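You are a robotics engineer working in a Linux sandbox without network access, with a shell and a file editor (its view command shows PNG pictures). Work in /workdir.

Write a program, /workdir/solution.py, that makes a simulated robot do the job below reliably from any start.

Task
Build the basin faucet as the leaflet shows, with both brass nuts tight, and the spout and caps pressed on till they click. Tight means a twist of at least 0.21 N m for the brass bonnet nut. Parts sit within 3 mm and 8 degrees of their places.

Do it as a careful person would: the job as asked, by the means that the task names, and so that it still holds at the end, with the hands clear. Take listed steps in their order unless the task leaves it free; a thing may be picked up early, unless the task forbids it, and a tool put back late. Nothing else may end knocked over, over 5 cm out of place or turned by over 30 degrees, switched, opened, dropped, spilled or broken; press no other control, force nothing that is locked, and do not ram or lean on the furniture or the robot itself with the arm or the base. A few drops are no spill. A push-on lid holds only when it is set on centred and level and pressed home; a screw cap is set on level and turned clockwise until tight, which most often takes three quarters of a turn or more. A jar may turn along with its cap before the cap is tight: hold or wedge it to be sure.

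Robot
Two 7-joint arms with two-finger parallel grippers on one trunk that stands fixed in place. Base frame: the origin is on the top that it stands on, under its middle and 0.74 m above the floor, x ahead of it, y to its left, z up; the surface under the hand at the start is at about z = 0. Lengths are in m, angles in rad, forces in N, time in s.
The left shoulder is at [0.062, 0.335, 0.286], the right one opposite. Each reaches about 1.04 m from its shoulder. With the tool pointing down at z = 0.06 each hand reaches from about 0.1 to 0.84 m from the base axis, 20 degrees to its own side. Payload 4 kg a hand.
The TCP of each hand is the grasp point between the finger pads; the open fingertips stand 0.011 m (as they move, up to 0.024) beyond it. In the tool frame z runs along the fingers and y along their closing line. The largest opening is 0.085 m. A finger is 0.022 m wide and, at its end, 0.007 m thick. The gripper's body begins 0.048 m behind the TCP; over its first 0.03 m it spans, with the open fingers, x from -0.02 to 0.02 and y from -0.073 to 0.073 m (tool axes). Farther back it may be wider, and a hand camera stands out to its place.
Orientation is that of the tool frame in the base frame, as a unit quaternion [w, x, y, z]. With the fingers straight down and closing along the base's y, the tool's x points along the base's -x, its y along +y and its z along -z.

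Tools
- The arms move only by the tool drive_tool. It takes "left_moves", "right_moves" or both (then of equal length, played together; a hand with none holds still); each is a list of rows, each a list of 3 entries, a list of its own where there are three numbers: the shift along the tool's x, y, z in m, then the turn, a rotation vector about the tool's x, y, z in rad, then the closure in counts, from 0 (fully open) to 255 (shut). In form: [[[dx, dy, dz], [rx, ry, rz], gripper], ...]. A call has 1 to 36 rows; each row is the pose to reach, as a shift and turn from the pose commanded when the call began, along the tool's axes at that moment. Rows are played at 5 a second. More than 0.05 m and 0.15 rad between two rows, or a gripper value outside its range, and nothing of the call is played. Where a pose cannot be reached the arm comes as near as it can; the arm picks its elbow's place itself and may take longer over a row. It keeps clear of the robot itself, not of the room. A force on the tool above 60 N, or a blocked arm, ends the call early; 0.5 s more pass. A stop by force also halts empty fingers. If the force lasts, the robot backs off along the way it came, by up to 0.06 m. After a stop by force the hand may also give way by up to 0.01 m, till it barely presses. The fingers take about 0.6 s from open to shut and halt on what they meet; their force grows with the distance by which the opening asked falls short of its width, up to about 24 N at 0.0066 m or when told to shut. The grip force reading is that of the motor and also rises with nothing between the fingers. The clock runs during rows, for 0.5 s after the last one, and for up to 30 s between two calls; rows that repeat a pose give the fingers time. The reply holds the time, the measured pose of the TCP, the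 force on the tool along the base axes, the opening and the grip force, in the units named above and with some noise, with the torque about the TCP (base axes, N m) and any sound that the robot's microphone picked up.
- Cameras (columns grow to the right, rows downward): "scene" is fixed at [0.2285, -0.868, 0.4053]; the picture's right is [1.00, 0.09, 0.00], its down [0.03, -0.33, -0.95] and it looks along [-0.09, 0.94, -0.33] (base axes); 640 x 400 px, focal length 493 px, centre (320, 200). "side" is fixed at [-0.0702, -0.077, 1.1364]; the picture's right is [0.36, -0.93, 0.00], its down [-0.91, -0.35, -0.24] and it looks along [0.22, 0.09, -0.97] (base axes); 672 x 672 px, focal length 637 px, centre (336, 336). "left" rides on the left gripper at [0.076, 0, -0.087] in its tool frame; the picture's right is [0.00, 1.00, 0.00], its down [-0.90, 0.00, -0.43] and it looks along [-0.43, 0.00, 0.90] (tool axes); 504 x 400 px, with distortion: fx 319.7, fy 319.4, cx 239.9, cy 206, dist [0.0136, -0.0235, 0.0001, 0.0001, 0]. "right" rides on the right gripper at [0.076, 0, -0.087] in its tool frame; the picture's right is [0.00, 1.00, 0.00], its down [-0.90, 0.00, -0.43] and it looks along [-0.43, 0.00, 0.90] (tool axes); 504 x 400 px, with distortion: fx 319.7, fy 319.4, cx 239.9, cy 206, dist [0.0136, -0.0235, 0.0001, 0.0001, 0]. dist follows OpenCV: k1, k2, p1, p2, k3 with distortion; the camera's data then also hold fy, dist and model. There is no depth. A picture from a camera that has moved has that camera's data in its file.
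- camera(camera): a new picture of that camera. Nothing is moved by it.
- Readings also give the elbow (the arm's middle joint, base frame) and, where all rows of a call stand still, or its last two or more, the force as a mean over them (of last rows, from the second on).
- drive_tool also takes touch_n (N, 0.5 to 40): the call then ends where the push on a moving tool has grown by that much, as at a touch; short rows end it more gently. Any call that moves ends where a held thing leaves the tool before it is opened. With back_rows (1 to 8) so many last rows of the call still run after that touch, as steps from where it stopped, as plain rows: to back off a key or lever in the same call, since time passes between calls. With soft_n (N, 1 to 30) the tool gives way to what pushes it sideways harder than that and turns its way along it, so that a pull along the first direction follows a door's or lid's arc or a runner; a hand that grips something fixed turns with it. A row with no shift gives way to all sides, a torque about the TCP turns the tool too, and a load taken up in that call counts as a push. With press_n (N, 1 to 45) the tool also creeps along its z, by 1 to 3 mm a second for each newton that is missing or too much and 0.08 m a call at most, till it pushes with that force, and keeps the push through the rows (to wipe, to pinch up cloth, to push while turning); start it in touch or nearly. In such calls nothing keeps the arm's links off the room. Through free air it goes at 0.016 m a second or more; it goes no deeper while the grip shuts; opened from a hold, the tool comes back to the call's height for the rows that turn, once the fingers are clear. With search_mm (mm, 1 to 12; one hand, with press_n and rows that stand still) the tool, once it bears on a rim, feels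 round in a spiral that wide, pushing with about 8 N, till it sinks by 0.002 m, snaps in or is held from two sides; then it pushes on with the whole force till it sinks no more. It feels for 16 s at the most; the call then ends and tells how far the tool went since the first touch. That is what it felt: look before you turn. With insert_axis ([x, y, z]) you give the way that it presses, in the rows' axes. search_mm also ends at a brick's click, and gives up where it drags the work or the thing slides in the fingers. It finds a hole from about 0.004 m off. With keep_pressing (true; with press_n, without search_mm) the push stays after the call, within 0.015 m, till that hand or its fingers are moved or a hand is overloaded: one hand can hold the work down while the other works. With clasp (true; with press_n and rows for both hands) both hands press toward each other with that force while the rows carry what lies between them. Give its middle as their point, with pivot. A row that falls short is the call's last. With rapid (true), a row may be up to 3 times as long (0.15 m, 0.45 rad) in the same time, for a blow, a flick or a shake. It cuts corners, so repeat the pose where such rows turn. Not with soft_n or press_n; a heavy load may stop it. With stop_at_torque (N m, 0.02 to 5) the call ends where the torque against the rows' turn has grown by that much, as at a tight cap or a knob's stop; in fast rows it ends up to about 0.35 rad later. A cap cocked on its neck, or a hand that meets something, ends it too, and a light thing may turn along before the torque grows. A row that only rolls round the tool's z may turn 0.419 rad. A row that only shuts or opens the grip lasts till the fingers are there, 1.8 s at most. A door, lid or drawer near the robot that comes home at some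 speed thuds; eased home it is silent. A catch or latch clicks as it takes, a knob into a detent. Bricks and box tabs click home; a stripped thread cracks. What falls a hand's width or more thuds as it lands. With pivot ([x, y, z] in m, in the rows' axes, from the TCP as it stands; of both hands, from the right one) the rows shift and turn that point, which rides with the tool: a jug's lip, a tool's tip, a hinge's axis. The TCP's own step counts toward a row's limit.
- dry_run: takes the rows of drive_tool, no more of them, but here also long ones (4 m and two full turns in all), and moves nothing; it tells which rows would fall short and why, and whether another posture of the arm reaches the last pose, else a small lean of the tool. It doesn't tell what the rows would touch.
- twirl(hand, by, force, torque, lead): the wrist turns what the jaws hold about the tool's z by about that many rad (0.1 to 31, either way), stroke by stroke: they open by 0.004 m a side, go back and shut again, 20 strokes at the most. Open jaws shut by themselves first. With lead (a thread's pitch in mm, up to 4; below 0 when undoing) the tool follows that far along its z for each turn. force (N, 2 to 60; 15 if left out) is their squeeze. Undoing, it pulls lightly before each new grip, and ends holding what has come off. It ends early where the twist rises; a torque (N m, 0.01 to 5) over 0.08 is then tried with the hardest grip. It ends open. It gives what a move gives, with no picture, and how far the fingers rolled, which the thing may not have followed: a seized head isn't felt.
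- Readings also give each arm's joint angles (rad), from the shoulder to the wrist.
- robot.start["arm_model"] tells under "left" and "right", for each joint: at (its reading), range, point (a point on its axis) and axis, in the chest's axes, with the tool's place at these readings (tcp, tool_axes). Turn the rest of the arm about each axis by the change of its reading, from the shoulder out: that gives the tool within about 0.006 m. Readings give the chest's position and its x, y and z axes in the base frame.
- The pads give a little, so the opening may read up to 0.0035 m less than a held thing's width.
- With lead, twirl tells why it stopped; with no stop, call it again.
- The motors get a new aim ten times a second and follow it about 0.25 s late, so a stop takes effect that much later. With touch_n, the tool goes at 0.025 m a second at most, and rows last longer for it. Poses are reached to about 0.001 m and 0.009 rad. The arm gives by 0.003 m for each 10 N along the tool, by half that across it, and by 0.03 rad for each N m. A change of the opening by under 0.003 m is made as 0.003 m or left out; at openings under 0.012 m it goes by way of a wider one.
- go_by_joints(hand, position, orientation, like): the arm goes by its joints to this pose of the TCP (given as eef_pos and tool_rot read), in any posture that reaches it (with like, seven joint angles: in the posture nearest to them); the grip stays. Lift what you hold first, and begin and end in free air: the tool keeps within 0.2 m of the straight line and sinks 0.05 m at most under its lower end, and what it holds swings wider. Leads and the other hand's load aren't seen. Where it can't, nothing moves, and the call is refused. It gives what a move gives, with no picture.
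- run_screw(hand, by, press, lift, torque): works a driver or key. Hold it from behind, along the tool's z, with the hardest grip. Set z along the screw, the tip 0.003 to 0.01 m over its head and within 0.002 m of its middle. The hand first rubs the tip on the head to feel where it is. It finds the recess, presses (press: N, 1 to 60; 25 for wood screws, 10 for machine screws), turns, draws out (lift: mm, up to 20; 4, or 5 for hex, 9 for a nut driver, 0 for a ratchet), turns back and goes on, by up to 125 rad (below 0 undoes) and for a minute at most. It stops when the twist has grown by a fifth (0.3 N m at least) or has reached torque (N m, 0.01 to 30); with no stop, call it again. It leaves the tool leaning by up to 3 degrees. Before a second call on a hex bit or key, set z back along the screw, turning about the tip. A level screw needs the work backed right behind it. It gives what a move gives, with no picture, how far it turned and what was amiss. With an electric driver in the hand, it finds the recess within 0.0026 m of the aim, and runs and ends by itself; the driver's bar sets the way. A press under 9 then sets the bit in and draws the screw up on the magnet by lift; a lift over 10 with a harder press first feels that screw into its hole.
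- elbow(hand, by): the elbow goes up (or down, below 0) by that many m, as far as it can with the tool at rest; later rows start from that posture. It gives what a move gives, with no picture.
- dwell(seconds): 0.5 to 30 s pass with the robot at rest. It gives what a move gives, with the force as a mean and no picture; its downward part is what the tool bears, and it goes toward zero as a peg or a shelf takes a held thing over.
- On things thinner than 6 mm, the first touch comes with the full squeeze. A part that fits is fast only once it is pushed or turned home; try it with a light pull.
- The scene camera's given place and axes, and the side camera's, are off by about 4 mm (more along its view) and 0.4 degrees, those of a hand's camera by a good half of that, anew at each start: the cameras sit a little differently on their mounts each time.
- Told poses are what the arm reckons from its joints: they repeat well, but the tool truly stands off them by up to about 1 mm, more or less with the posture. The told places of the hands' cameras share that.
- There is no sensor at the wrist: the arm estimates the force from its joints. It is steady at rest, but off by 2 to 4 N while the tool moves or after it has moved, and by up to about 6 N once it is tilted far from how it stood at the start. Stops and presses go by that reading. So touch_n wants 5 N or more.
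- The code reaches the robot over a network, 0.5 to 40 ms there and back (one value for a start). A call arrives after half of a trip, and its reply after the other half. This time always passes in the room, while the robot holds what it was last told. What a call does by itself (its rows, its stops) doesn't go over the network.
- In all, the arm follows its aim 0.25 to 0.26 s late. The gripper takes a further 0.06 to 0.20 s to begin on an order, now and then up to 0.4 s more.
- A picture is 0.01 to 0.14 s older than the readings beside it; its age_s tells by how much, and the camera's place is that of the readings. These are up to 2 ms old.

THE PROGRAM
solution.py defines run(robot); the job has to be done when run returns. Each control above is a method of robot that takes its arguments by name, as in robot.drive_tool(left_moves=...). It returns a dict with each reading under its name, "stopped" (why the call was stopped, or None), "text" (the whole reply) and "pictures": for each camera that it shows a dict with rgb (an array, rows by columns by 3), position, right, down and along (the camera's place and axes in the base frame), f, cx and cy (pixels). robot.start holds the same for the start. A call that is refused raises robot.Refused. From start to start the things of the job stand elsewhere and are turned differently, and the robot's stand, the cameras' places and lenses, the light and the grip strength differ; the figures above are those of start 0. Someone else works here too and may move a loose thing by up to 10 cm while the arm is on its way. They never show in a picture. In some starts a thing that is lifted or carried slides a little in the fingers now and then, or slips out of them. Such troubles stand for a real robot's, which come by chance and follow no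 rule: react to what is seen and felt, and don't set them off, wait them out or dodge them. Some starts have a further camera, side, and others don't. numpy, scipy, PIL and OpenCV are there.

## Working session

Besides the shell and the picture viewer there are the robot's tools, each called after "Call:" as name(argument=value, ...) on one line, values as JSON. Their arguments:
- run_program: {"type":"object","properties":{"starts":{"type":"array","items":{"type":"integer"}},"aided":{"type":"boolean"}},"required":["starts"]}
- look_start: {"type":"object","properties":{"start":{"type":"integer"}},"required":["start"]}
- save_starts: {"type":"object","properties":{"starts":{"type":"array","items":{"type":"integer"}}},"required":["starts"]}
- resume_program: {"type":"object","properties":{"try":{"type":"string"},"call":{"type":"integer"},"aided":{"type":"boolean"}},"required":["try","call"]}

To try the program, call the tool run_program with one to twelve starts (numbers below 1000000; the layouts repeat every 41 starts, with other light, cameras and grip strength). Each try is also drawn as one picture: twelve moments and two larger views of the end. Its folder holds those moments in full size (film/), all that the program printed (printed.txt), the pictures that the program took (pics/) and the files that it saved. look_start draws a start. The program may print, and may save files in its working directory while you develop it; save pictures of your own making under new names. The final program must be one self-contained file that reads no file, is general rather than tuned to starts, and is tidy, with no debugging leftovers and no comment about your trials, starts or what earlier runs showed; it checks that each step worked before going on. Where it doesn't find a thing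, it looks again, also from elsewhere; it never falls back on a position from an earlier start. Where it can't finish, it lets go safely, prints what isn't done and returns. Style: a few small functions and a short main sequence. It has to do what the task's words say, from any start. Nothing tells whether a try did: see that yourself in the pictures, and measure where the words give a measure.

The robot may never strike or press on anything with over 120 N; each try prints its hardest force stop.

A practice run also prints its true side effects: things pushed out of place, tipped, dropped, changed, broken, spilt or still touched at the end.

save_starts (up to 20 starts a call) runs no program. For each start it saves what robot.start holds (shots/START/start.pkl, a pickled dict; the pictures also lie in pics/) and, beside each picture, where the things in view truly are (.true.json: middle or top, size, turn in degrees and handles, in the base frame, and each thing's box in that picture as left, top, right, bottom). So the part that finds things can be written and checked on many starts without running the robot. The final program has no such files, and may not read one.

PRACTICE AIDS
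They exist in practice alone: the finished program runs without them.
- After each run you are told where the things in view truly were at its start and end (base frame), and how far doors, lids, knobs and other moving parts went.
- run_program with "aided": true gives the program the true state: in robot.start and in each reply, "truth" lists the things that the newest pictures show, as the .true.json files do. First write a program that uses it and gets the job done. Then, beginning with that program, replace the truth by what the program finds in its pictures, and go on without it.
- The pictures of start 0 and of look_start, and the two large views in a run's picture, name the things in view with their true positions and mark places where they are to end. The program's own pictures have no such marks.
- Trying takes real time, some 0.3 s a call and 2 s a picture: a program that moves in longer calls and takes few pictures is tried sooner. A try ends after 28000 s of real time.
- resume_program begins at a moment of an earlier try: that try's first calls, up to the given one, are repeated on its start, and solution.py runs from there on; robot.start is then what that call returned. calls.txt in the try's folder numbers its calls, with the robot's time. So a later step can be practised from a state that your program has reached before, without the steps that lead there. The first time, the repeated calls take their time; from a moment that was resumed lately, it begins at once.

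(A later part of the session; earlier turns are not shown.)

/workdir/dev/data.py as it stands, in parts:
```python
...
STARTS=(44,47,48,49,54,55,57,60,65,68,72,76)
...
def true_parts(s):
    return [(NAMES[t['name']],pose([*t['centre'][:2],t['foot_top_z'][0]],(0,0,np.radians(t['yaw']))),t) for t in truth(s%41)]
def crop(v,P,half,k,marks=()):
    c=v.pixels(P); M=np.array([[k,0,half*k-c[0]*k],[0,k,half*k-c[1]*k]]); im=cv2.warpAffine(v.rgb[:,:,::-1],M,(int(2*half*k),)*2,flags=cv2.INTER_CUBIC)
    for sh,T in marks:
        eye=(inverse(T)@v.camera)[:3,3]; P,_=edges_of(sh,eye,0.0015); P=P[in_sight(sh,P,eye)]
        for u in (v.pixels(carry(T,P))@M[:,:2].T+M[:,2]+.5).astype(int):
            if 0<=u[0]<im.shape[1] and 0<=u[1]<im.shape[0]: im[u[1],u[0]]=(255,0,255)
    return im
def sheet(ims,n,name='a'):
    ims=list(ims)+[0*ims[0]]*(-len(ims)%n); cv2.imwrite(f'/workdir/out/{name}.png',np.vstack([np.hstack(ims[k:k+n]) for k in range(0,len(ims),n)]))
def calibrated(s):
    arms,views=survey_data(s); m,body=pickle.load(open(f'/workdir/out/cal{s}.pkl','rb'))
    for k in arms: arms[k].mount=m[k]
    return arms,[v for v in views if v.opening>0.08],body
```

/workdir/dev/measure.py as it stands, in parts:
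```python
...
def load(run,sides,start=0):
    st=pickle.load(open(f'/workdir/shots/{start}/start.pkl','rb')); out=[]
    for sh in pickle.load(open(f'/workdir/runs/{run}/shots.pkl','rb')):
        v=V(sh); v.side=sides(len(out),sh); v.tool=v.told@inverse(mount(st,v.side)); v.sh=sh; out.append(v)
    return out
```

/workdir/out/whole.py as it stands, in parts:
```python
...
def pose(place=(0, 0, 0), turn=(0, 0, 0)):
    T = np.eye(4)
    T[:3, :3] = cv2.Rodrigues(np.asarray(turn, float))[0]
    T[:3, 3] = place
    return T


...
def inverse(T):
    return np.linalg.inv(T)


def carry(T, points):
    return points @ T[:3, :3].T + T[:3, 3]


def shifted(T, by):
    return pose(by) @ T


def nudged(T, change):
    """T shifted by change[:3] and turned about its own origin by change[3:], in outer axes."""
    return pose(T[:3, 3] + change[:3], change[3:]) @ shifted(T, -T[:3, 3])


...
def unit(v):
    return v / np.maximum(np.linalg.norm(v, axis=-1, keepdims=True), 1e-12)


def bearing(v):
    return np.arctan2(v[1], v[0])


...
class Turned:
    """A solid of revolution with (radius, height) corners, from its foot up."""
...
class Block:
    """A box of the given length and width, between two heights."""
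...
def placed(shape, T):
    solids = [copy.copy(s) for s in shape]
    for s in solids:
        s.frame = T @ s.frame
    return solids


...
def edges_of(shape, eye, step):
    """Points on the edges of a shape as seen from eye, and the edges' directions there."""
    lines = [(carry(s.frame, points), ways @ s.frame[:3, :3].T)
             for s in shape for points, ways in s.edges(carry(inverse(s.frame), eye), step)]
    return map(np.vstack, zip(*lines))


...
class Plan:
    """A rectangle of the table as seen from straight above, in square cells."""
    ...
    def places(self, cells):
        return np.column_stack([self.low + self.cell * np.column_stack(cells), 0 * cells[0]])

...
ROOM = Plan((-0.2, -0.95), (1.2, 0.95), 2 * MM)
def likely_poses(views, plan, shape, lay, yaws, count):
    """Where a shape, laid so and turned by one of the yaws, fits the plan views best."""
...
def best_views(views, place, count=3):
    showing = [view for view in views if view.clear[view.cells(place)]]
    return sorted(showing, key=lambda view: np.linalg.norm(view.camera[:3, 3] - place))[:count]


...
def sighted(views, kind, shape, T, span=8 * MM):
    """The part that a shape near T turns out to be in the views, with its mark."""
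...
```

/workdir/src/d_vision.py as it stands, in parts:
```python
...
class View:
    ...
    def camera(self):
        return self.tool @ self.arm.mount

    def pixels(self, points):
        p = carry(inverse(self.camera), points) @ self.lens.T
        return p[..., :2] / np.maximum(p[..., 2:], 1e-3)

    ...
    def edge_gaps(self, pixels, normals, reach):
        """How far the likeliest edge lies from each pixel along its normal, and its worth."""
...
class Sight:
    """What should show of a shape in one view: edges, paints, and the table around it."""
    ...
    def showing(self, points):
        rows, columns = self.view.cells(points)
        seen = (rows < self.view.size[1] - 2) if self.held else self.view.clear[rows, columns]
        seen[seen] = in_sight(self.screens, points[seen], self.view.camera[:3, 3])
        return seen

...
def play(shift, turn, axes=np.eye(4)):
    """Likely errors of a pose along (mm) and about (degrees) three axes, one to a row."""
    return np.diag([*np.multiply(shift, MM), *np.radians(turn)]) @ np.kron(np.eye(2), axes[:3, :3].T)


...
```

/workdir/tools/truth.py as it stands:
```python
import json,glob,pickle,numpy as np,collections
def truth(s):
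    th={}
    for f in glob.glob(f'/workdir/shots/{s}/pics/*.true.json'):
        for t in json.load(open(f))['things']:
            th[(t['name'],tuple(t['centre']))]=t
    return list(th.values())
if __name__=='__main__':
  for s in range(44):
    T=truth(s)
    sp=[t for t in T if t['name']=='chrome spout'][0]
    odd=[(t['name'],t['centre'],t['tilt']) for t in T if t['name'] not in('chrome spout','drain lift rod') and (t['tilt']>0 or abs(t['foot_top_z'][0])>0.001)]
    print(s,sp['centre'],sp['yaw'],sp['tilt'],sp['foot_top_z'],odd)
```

View /workdir/out/a.png

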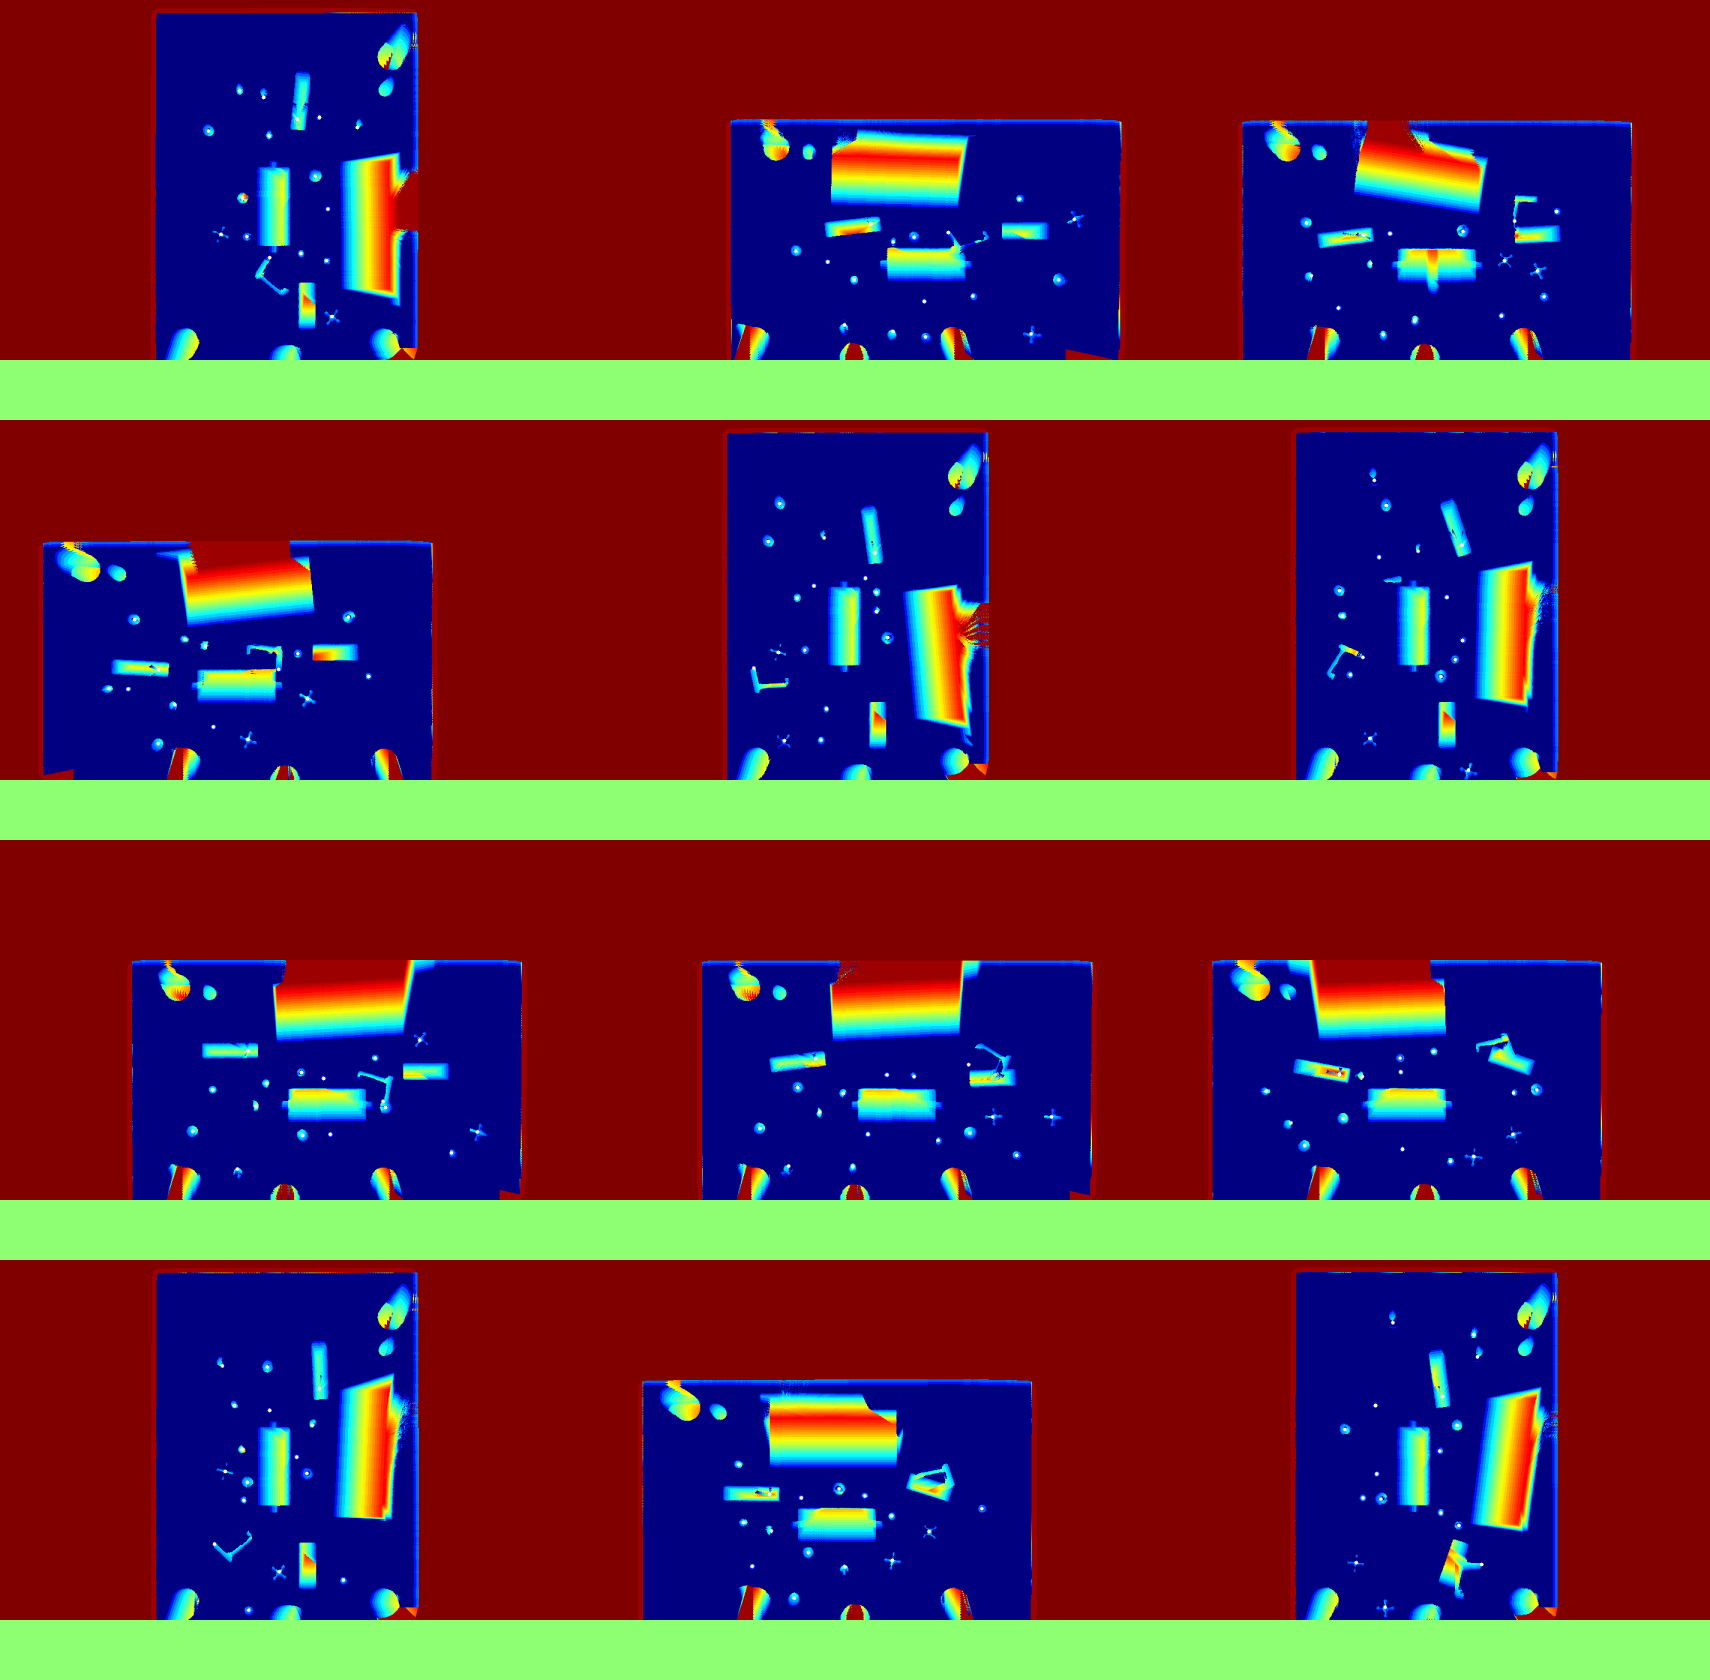

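```bash
cd /workdir/dev && cat > p6.py <<'E'
from data import *
ims=[]
for s in (47,48,49,57,60,65,72,76):
    arms,views,body=calibrated(s)
    T,t=[(T,t) for n,T,t in true_parts(s) if n=='spout'][0]; P=np.array([*t['centre'][:2],0.02]); print(s,t['centre'],t['yaw'],t['tilt'],t['foot_top_z'])
    bv=best_views(views,P,3)
    for k in range(3): ims.append(crop(bv[k],P,65,2.4) if k<len(bv) else np.zeros((312,312,3),np.uint8))
sheet(ims,6)
for s in range(41):
    t=[t for t in truth(s) if t['name']=='chrome spout'][0]
    if abs(t['tilt']-90)>1 or t['centre'][2]>0.0145: print(s,t['centre'][2],t['tilt'],t['foot_top_z'],end='; ')
E
python p6.py
```

```text
47 [0.403, -0.38, 0.02] 0.0 65 [-0.028, 0.068]
48 [0.484, -0.322, 0.018] -4.0 90 [-0.001, 0.037]
49 [0.413, 0.069, 0.017] 145.0 79 [-0.015, 0.048]
57 [0.381, -0.29, 0.016] 13.0 97 [-0.007, 0.04]
60 [0.466, -0.445, 0.019] -12.0 103 [-0.009, 0.048]
65 [0.499, -0.227, 0.018] 38.0 99 [-0.008, 0.043]
72 [0.466, -0.261, 0.022] -1.0 98 [-0.002, 0.046]
76 [0.134, -0.141, 0.016] -128.0 80 [-0.013, 0.046]
6 0.02 65 [-0.028, 0.068]; 7 0.018 90 [-0.001, 0.037]; 8 0.017 79 [-0.015, 0.048]; 12 0.023 96 [0.002, 0.043]; 16 0.016 97 [-0.007, 0.04]; 19 0.019 103 [-0.009, 0.048]; 24 0.018 99 [-0.008, 0.043]; 25 0.018 90 [-0.001, 0.037]; 26 0.02 90 [-0.001, 0.042]; 31 0.022 98 [-0.002, 0.046]; 33 0.017 90 [-0.001, 0.035]; 34 0.016 96 [-0.007, 0.039]; 35 0.016 80 [-0.013, 0.046]; 36 0.019 90 [-0.001, 0.038]; 37 0.016 81 [-0.013, 0.045]; 
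```

View /workdir/out/a.png

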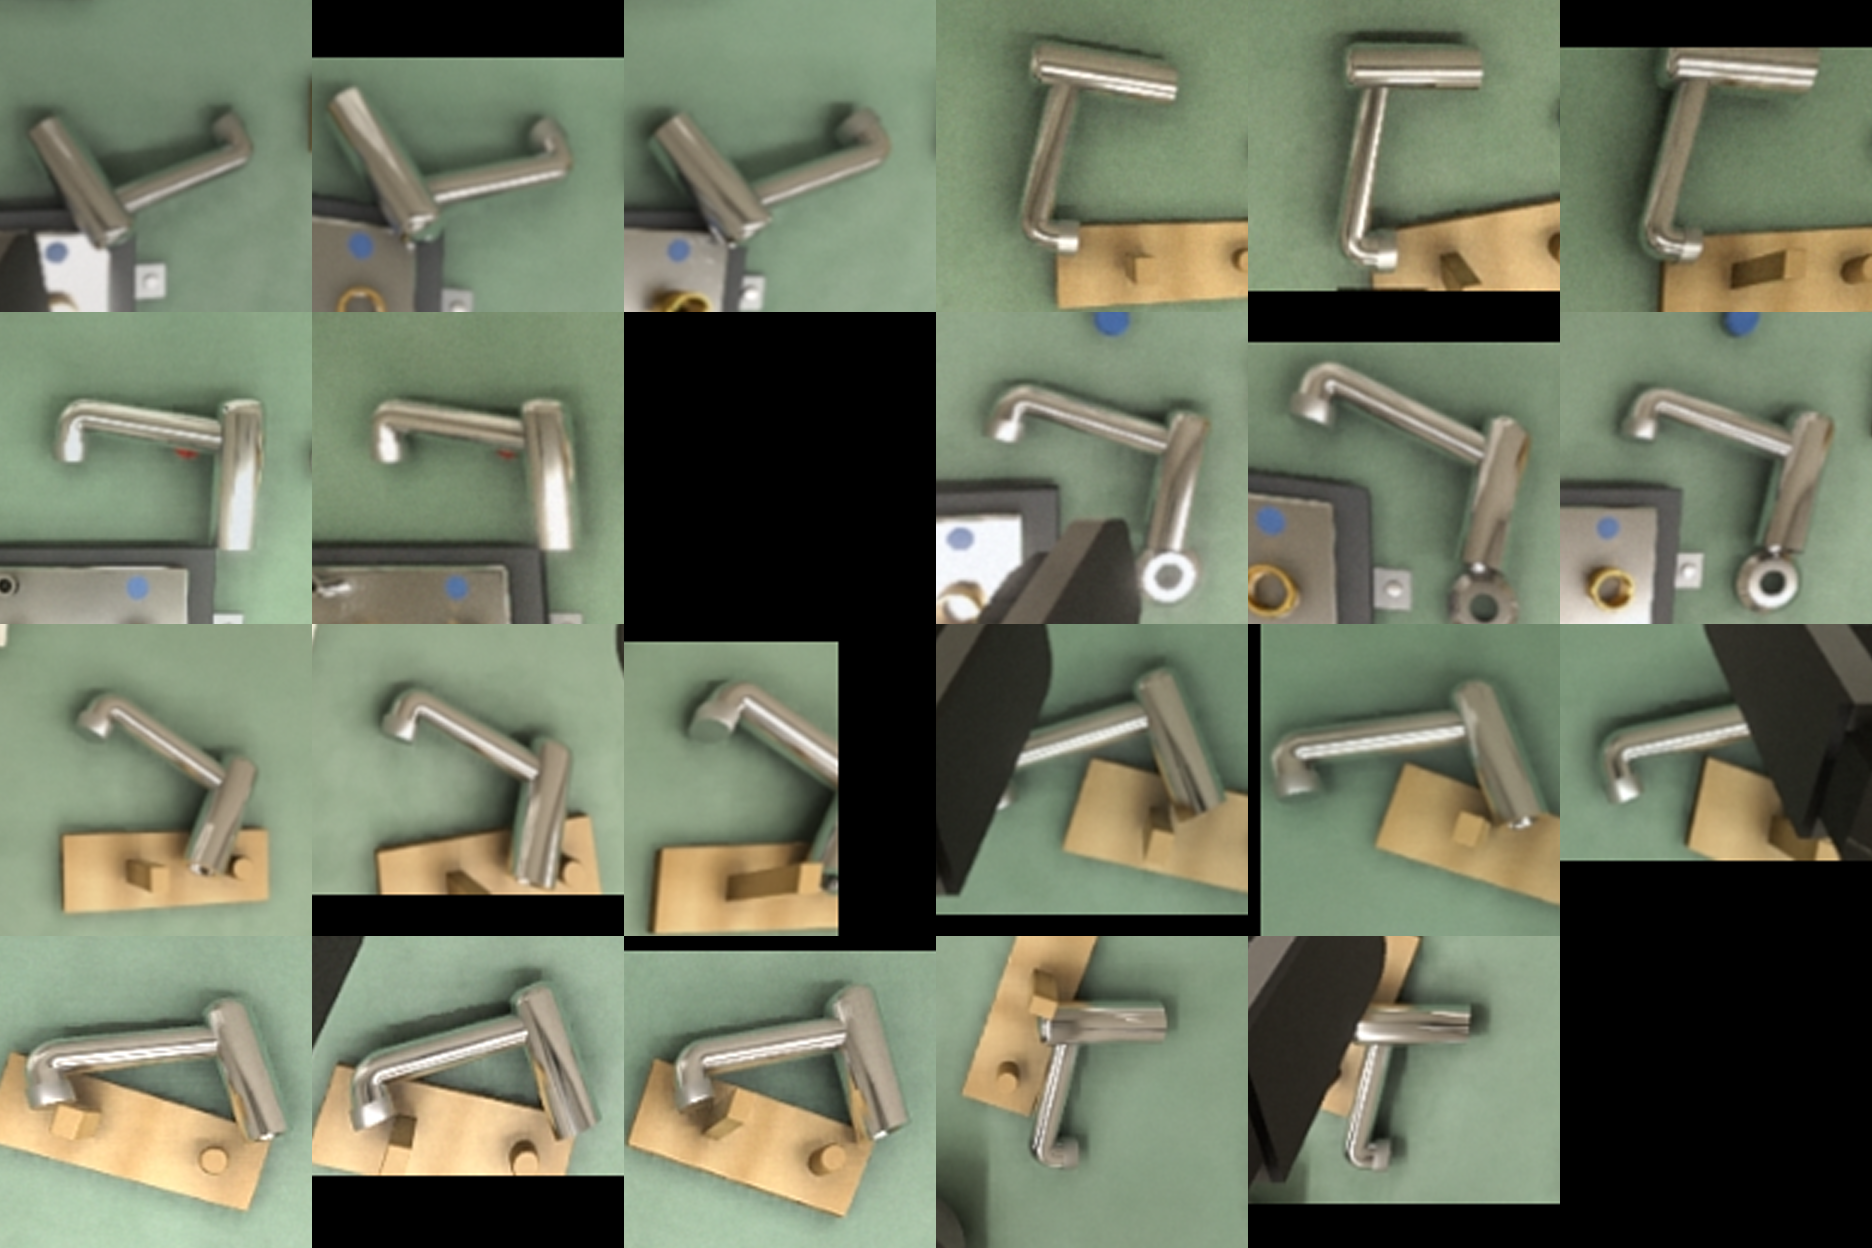

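```bash
cd /workdir/dev && cat > fitdim.py <<'E'
from data import *
def fitdim(make,p0,sig,items,reaches=(4,3,3,2,2,1.5,1.5,1.2),step=.001):
    """items: list of [views, T, slack(6x6), sight-kwargs]; shared params p; returns p, poses"""
    p=np.array(p0,float); p0=p.copy(); sig=np.array(sig,float); n=len(p); Ts=[it[1] for it in items]; A=np.zeros((len(items),6))
    for reach in reaches:
        N=n+6*len(items); W=np.eye(N); g=-np.r_[(p-p0)/sig,A.ravel()]; res=[]
        for i,(views,T0,slack,kw) in enumerate(items):
            T=nudged(T0,A[i]@slack)
            for v in views:
                eye=v.camera[:3,3]; S=Sight(v,placed(make(p),T),**kw)
                P,Wy=edges_of(placed(make(p),T),eye,step); seen=S.showing(P); P0=P[seen]
                if len(P0)<3: continue
                px=v.pixels(P0); nr=unit(v.pixels(P0+1e-4*Wy[seen])-px)@[[0,1],[-1,0]]
                J=np.zeros((N,len(P0)))
                for k in range(n):
                    for e in(1e-3,-1e-3):
                        q=p.copy(); q[k]+=e; Q=next(edges_of(placed(make(q),T),eye,step))
                        if len(Q)==len(P): J[k]=((v.pixels(Q[seen])-px)*nr).sum(1)/e*sig[k]; break
                for k in range(6):
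                    J[n+6*i+k]=((v.pixels(carry(nudged(T0,(A[i]+np.eye(6)[k]*.01)@slack)@inverse(T),P0))-px)*nr).sum(1)*100
                gaps,w=v.edge_gaps(px,nr,reach); w=w/(1+(gaps/(.35*reach))**2)**2; res.append(gaps[w>.1])
                W+=J*w@J.T; g+=J*w@gaps
        d=np.linalg.solve(W,g); p+=d[:n]*sig; A+=d[n:].reshape(-1,6)
    return p,np.sqrt(np.diag(np.linalg.inv(W))[:n])*sig,[nudged(it[1],a@it[2]) for it,a in zip(items,A)],np.concatenate(res).std()
E
cat > p7.py <<'E'
from fitdim import *
def make(p): return [Block('brass',p[0],p[1],0,p[2]),Block('brass',p[3],p[4],p[2],p[5],(p[6],0)),Turned('brass',[(p[7],p[2]),(p[7],p[8])],0,(p[9],0,0))]
p0=[140,55,10,14,14,75,-18,7,30,48]
items=[]; rk=[]
for s in STARTS[:8]:
    arms,views,body=calibrated(s); F,H=pickle.load(open(f'../out/found{s}.pkl','rb'))
    P=ROOM.places(np.nonzero(H==0)); plan=Plan(P.min(0),P.max(0),.003)
    C=[sighted(views,None,make(p0),T) for T in likely_poses(views,plan,make(p0),np.eye(4),np.radians(range(0,360,10)),3)]
    C+=[sighted(views,None,make(p0),c.pose@pose(turn=np.pi*Z)) for c in C]
    c=max(C,key=lambda c:c.mark); print(s,[round(c.mark,2) for c in C],(inverse(body)@c.pose)[:2,3],np.degrees(bearing((inverse(body)@c.pose)[:3,0])).round())
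    items.append([best_views(views,c.pose[:3,3]),c.pose,play((5,5,0),(0,0,4)),{}])
    r=[p for p in F if p.kind.name=='rod'][0]; rk.append([best_views(views,r.pose[:3,3]),shifted(r.pose,-.005*Z),play((5,5,0),(0,0,4)),{}])
p,e,Ts,r=fitdim(make,p0,[8,5,3,3,3,15,5,2,10,5],items,(6,5,5,4,4,3,3,2,2,1.5)); print(p.round(1),e.round(2),r)
ims=[crop(v,T[:3,3],60,2.5,[(make(p),T)]) for it,T in zip(items,Ts) for v in it[0][:2]][:12]
def mk(p): return [Block('',p[0],p[1],0,p[2],(60,0)),Turned('',[(p[3],p[2]),(p[3],p[4])],0,(p[5],0,0)),*(Turned('',[(p[6],p[2]),(p[6],p[2]+.3)],0,(x,0,0)) for x in p[7:9])]
p,e,Ts,r=fitdim(mk,[180,45,10,7,30,0,10.5,60,120],[5,3,3,2,10,3,1,3,3],rk); print(p.round(1),e.round(2),r)
ims+=[crop(it[0][0],carry(T,X*.04),60,2.5,[(mk(p),T)]) for it,T in zip(rk,Ts)][:6]
sheet(ims,6)
E
python p7.py
```

```text
44 [np.float64(0.43), np.float64(0.26), np.float64(0.25), np.float64(0.37), np.float64(0.25), np.float64(0.25)] [-0.122  0.323] 90.0
47 [np.float64(0.4), np.float64(0.24), np.float64(0.24), np.float64(0.36), np.float64(0.24), np.float64(0.25)] [-0.121  0.329] 89.0
48 [np.float64(0.22), np.float64(0.21), np.float64(0.17), np.float64(0.26), np.float64(0.21), np.float64(0.16)] [-0.1   -0.326] -80.0
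49 [np.float64(0.37), np.float64(0.22), np.float64(0.29), np.float64(0.31), np.float64(0.22), np.float64(0.27)] [-0.122  0.327] 90.0
54 [np.float64(0.27), np.float64(0.45), np.float64(0.26), np.float64(0.26), np.float64(0.37), np.float64(0.26)] [-0.122  0.325] 90.0
55 [np.float64(0.28), np.float64(0.3), np.float64(0.43), np.float64(0.27), np.float64(0.29), np.float64(0.36)] [-0.123  0.325] 90.0
57 [np.float64(0.32), np.float64(0.29), np.float64(0.26), np.float64(0.29), np.float64(0.31), np.float64(0.26)] [-0.122  0.325] 90.0
60 [np.float64(0.19), np.float64(0.22), np.float64(0.17), np.float64(0.21), np.float64(0.23), np.float64(0.16)] [-0.153 -0.351] -81.0
[139.8  51.1   8.7  16.2  15.6  70.9 -20.9   7.2  30.6  48.1] [0.22 0.09 0.21 0.21 0.1  0.3  0.13 0.08 0.38 0.17] 0.3497828393194902Traceback (most recent call last):
  File "/workdir/dev/p7.py", line 16, in <module>
    p,e,Ts,r=fitdim(mk,[180,45,10,7,30,0,10.5,60,120],[5,3,3,2,10,3,1,3,3],rk); print(p.round(1),e.round(2),r)
             ~~~~~~^^^^^^^^^^^^^^^^^^^^^^^^^^^^^^^^^^^^^^^^^^^^^^^^^^^^^^^^^^^
  File "/workdir/dev/fitdim.py", line 10, in fitdim
    eye=v.camera[:3,3]; S=Sight(v,placed(make(p),T),**kw)
                          ~~~~~^^^^^^^^^^^^^^^^^^^^^^^^^^
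  File "/workdir/out/whole.py", line 500, in __init__
    self.paints = [PAINTS.index(paint) for paint in np.where(mirrors_table, "mirror", paints)[seen]]
                   ~~~~~~~~~~~~^^^^^^^
ValueError: np.str_('') is not in list
```

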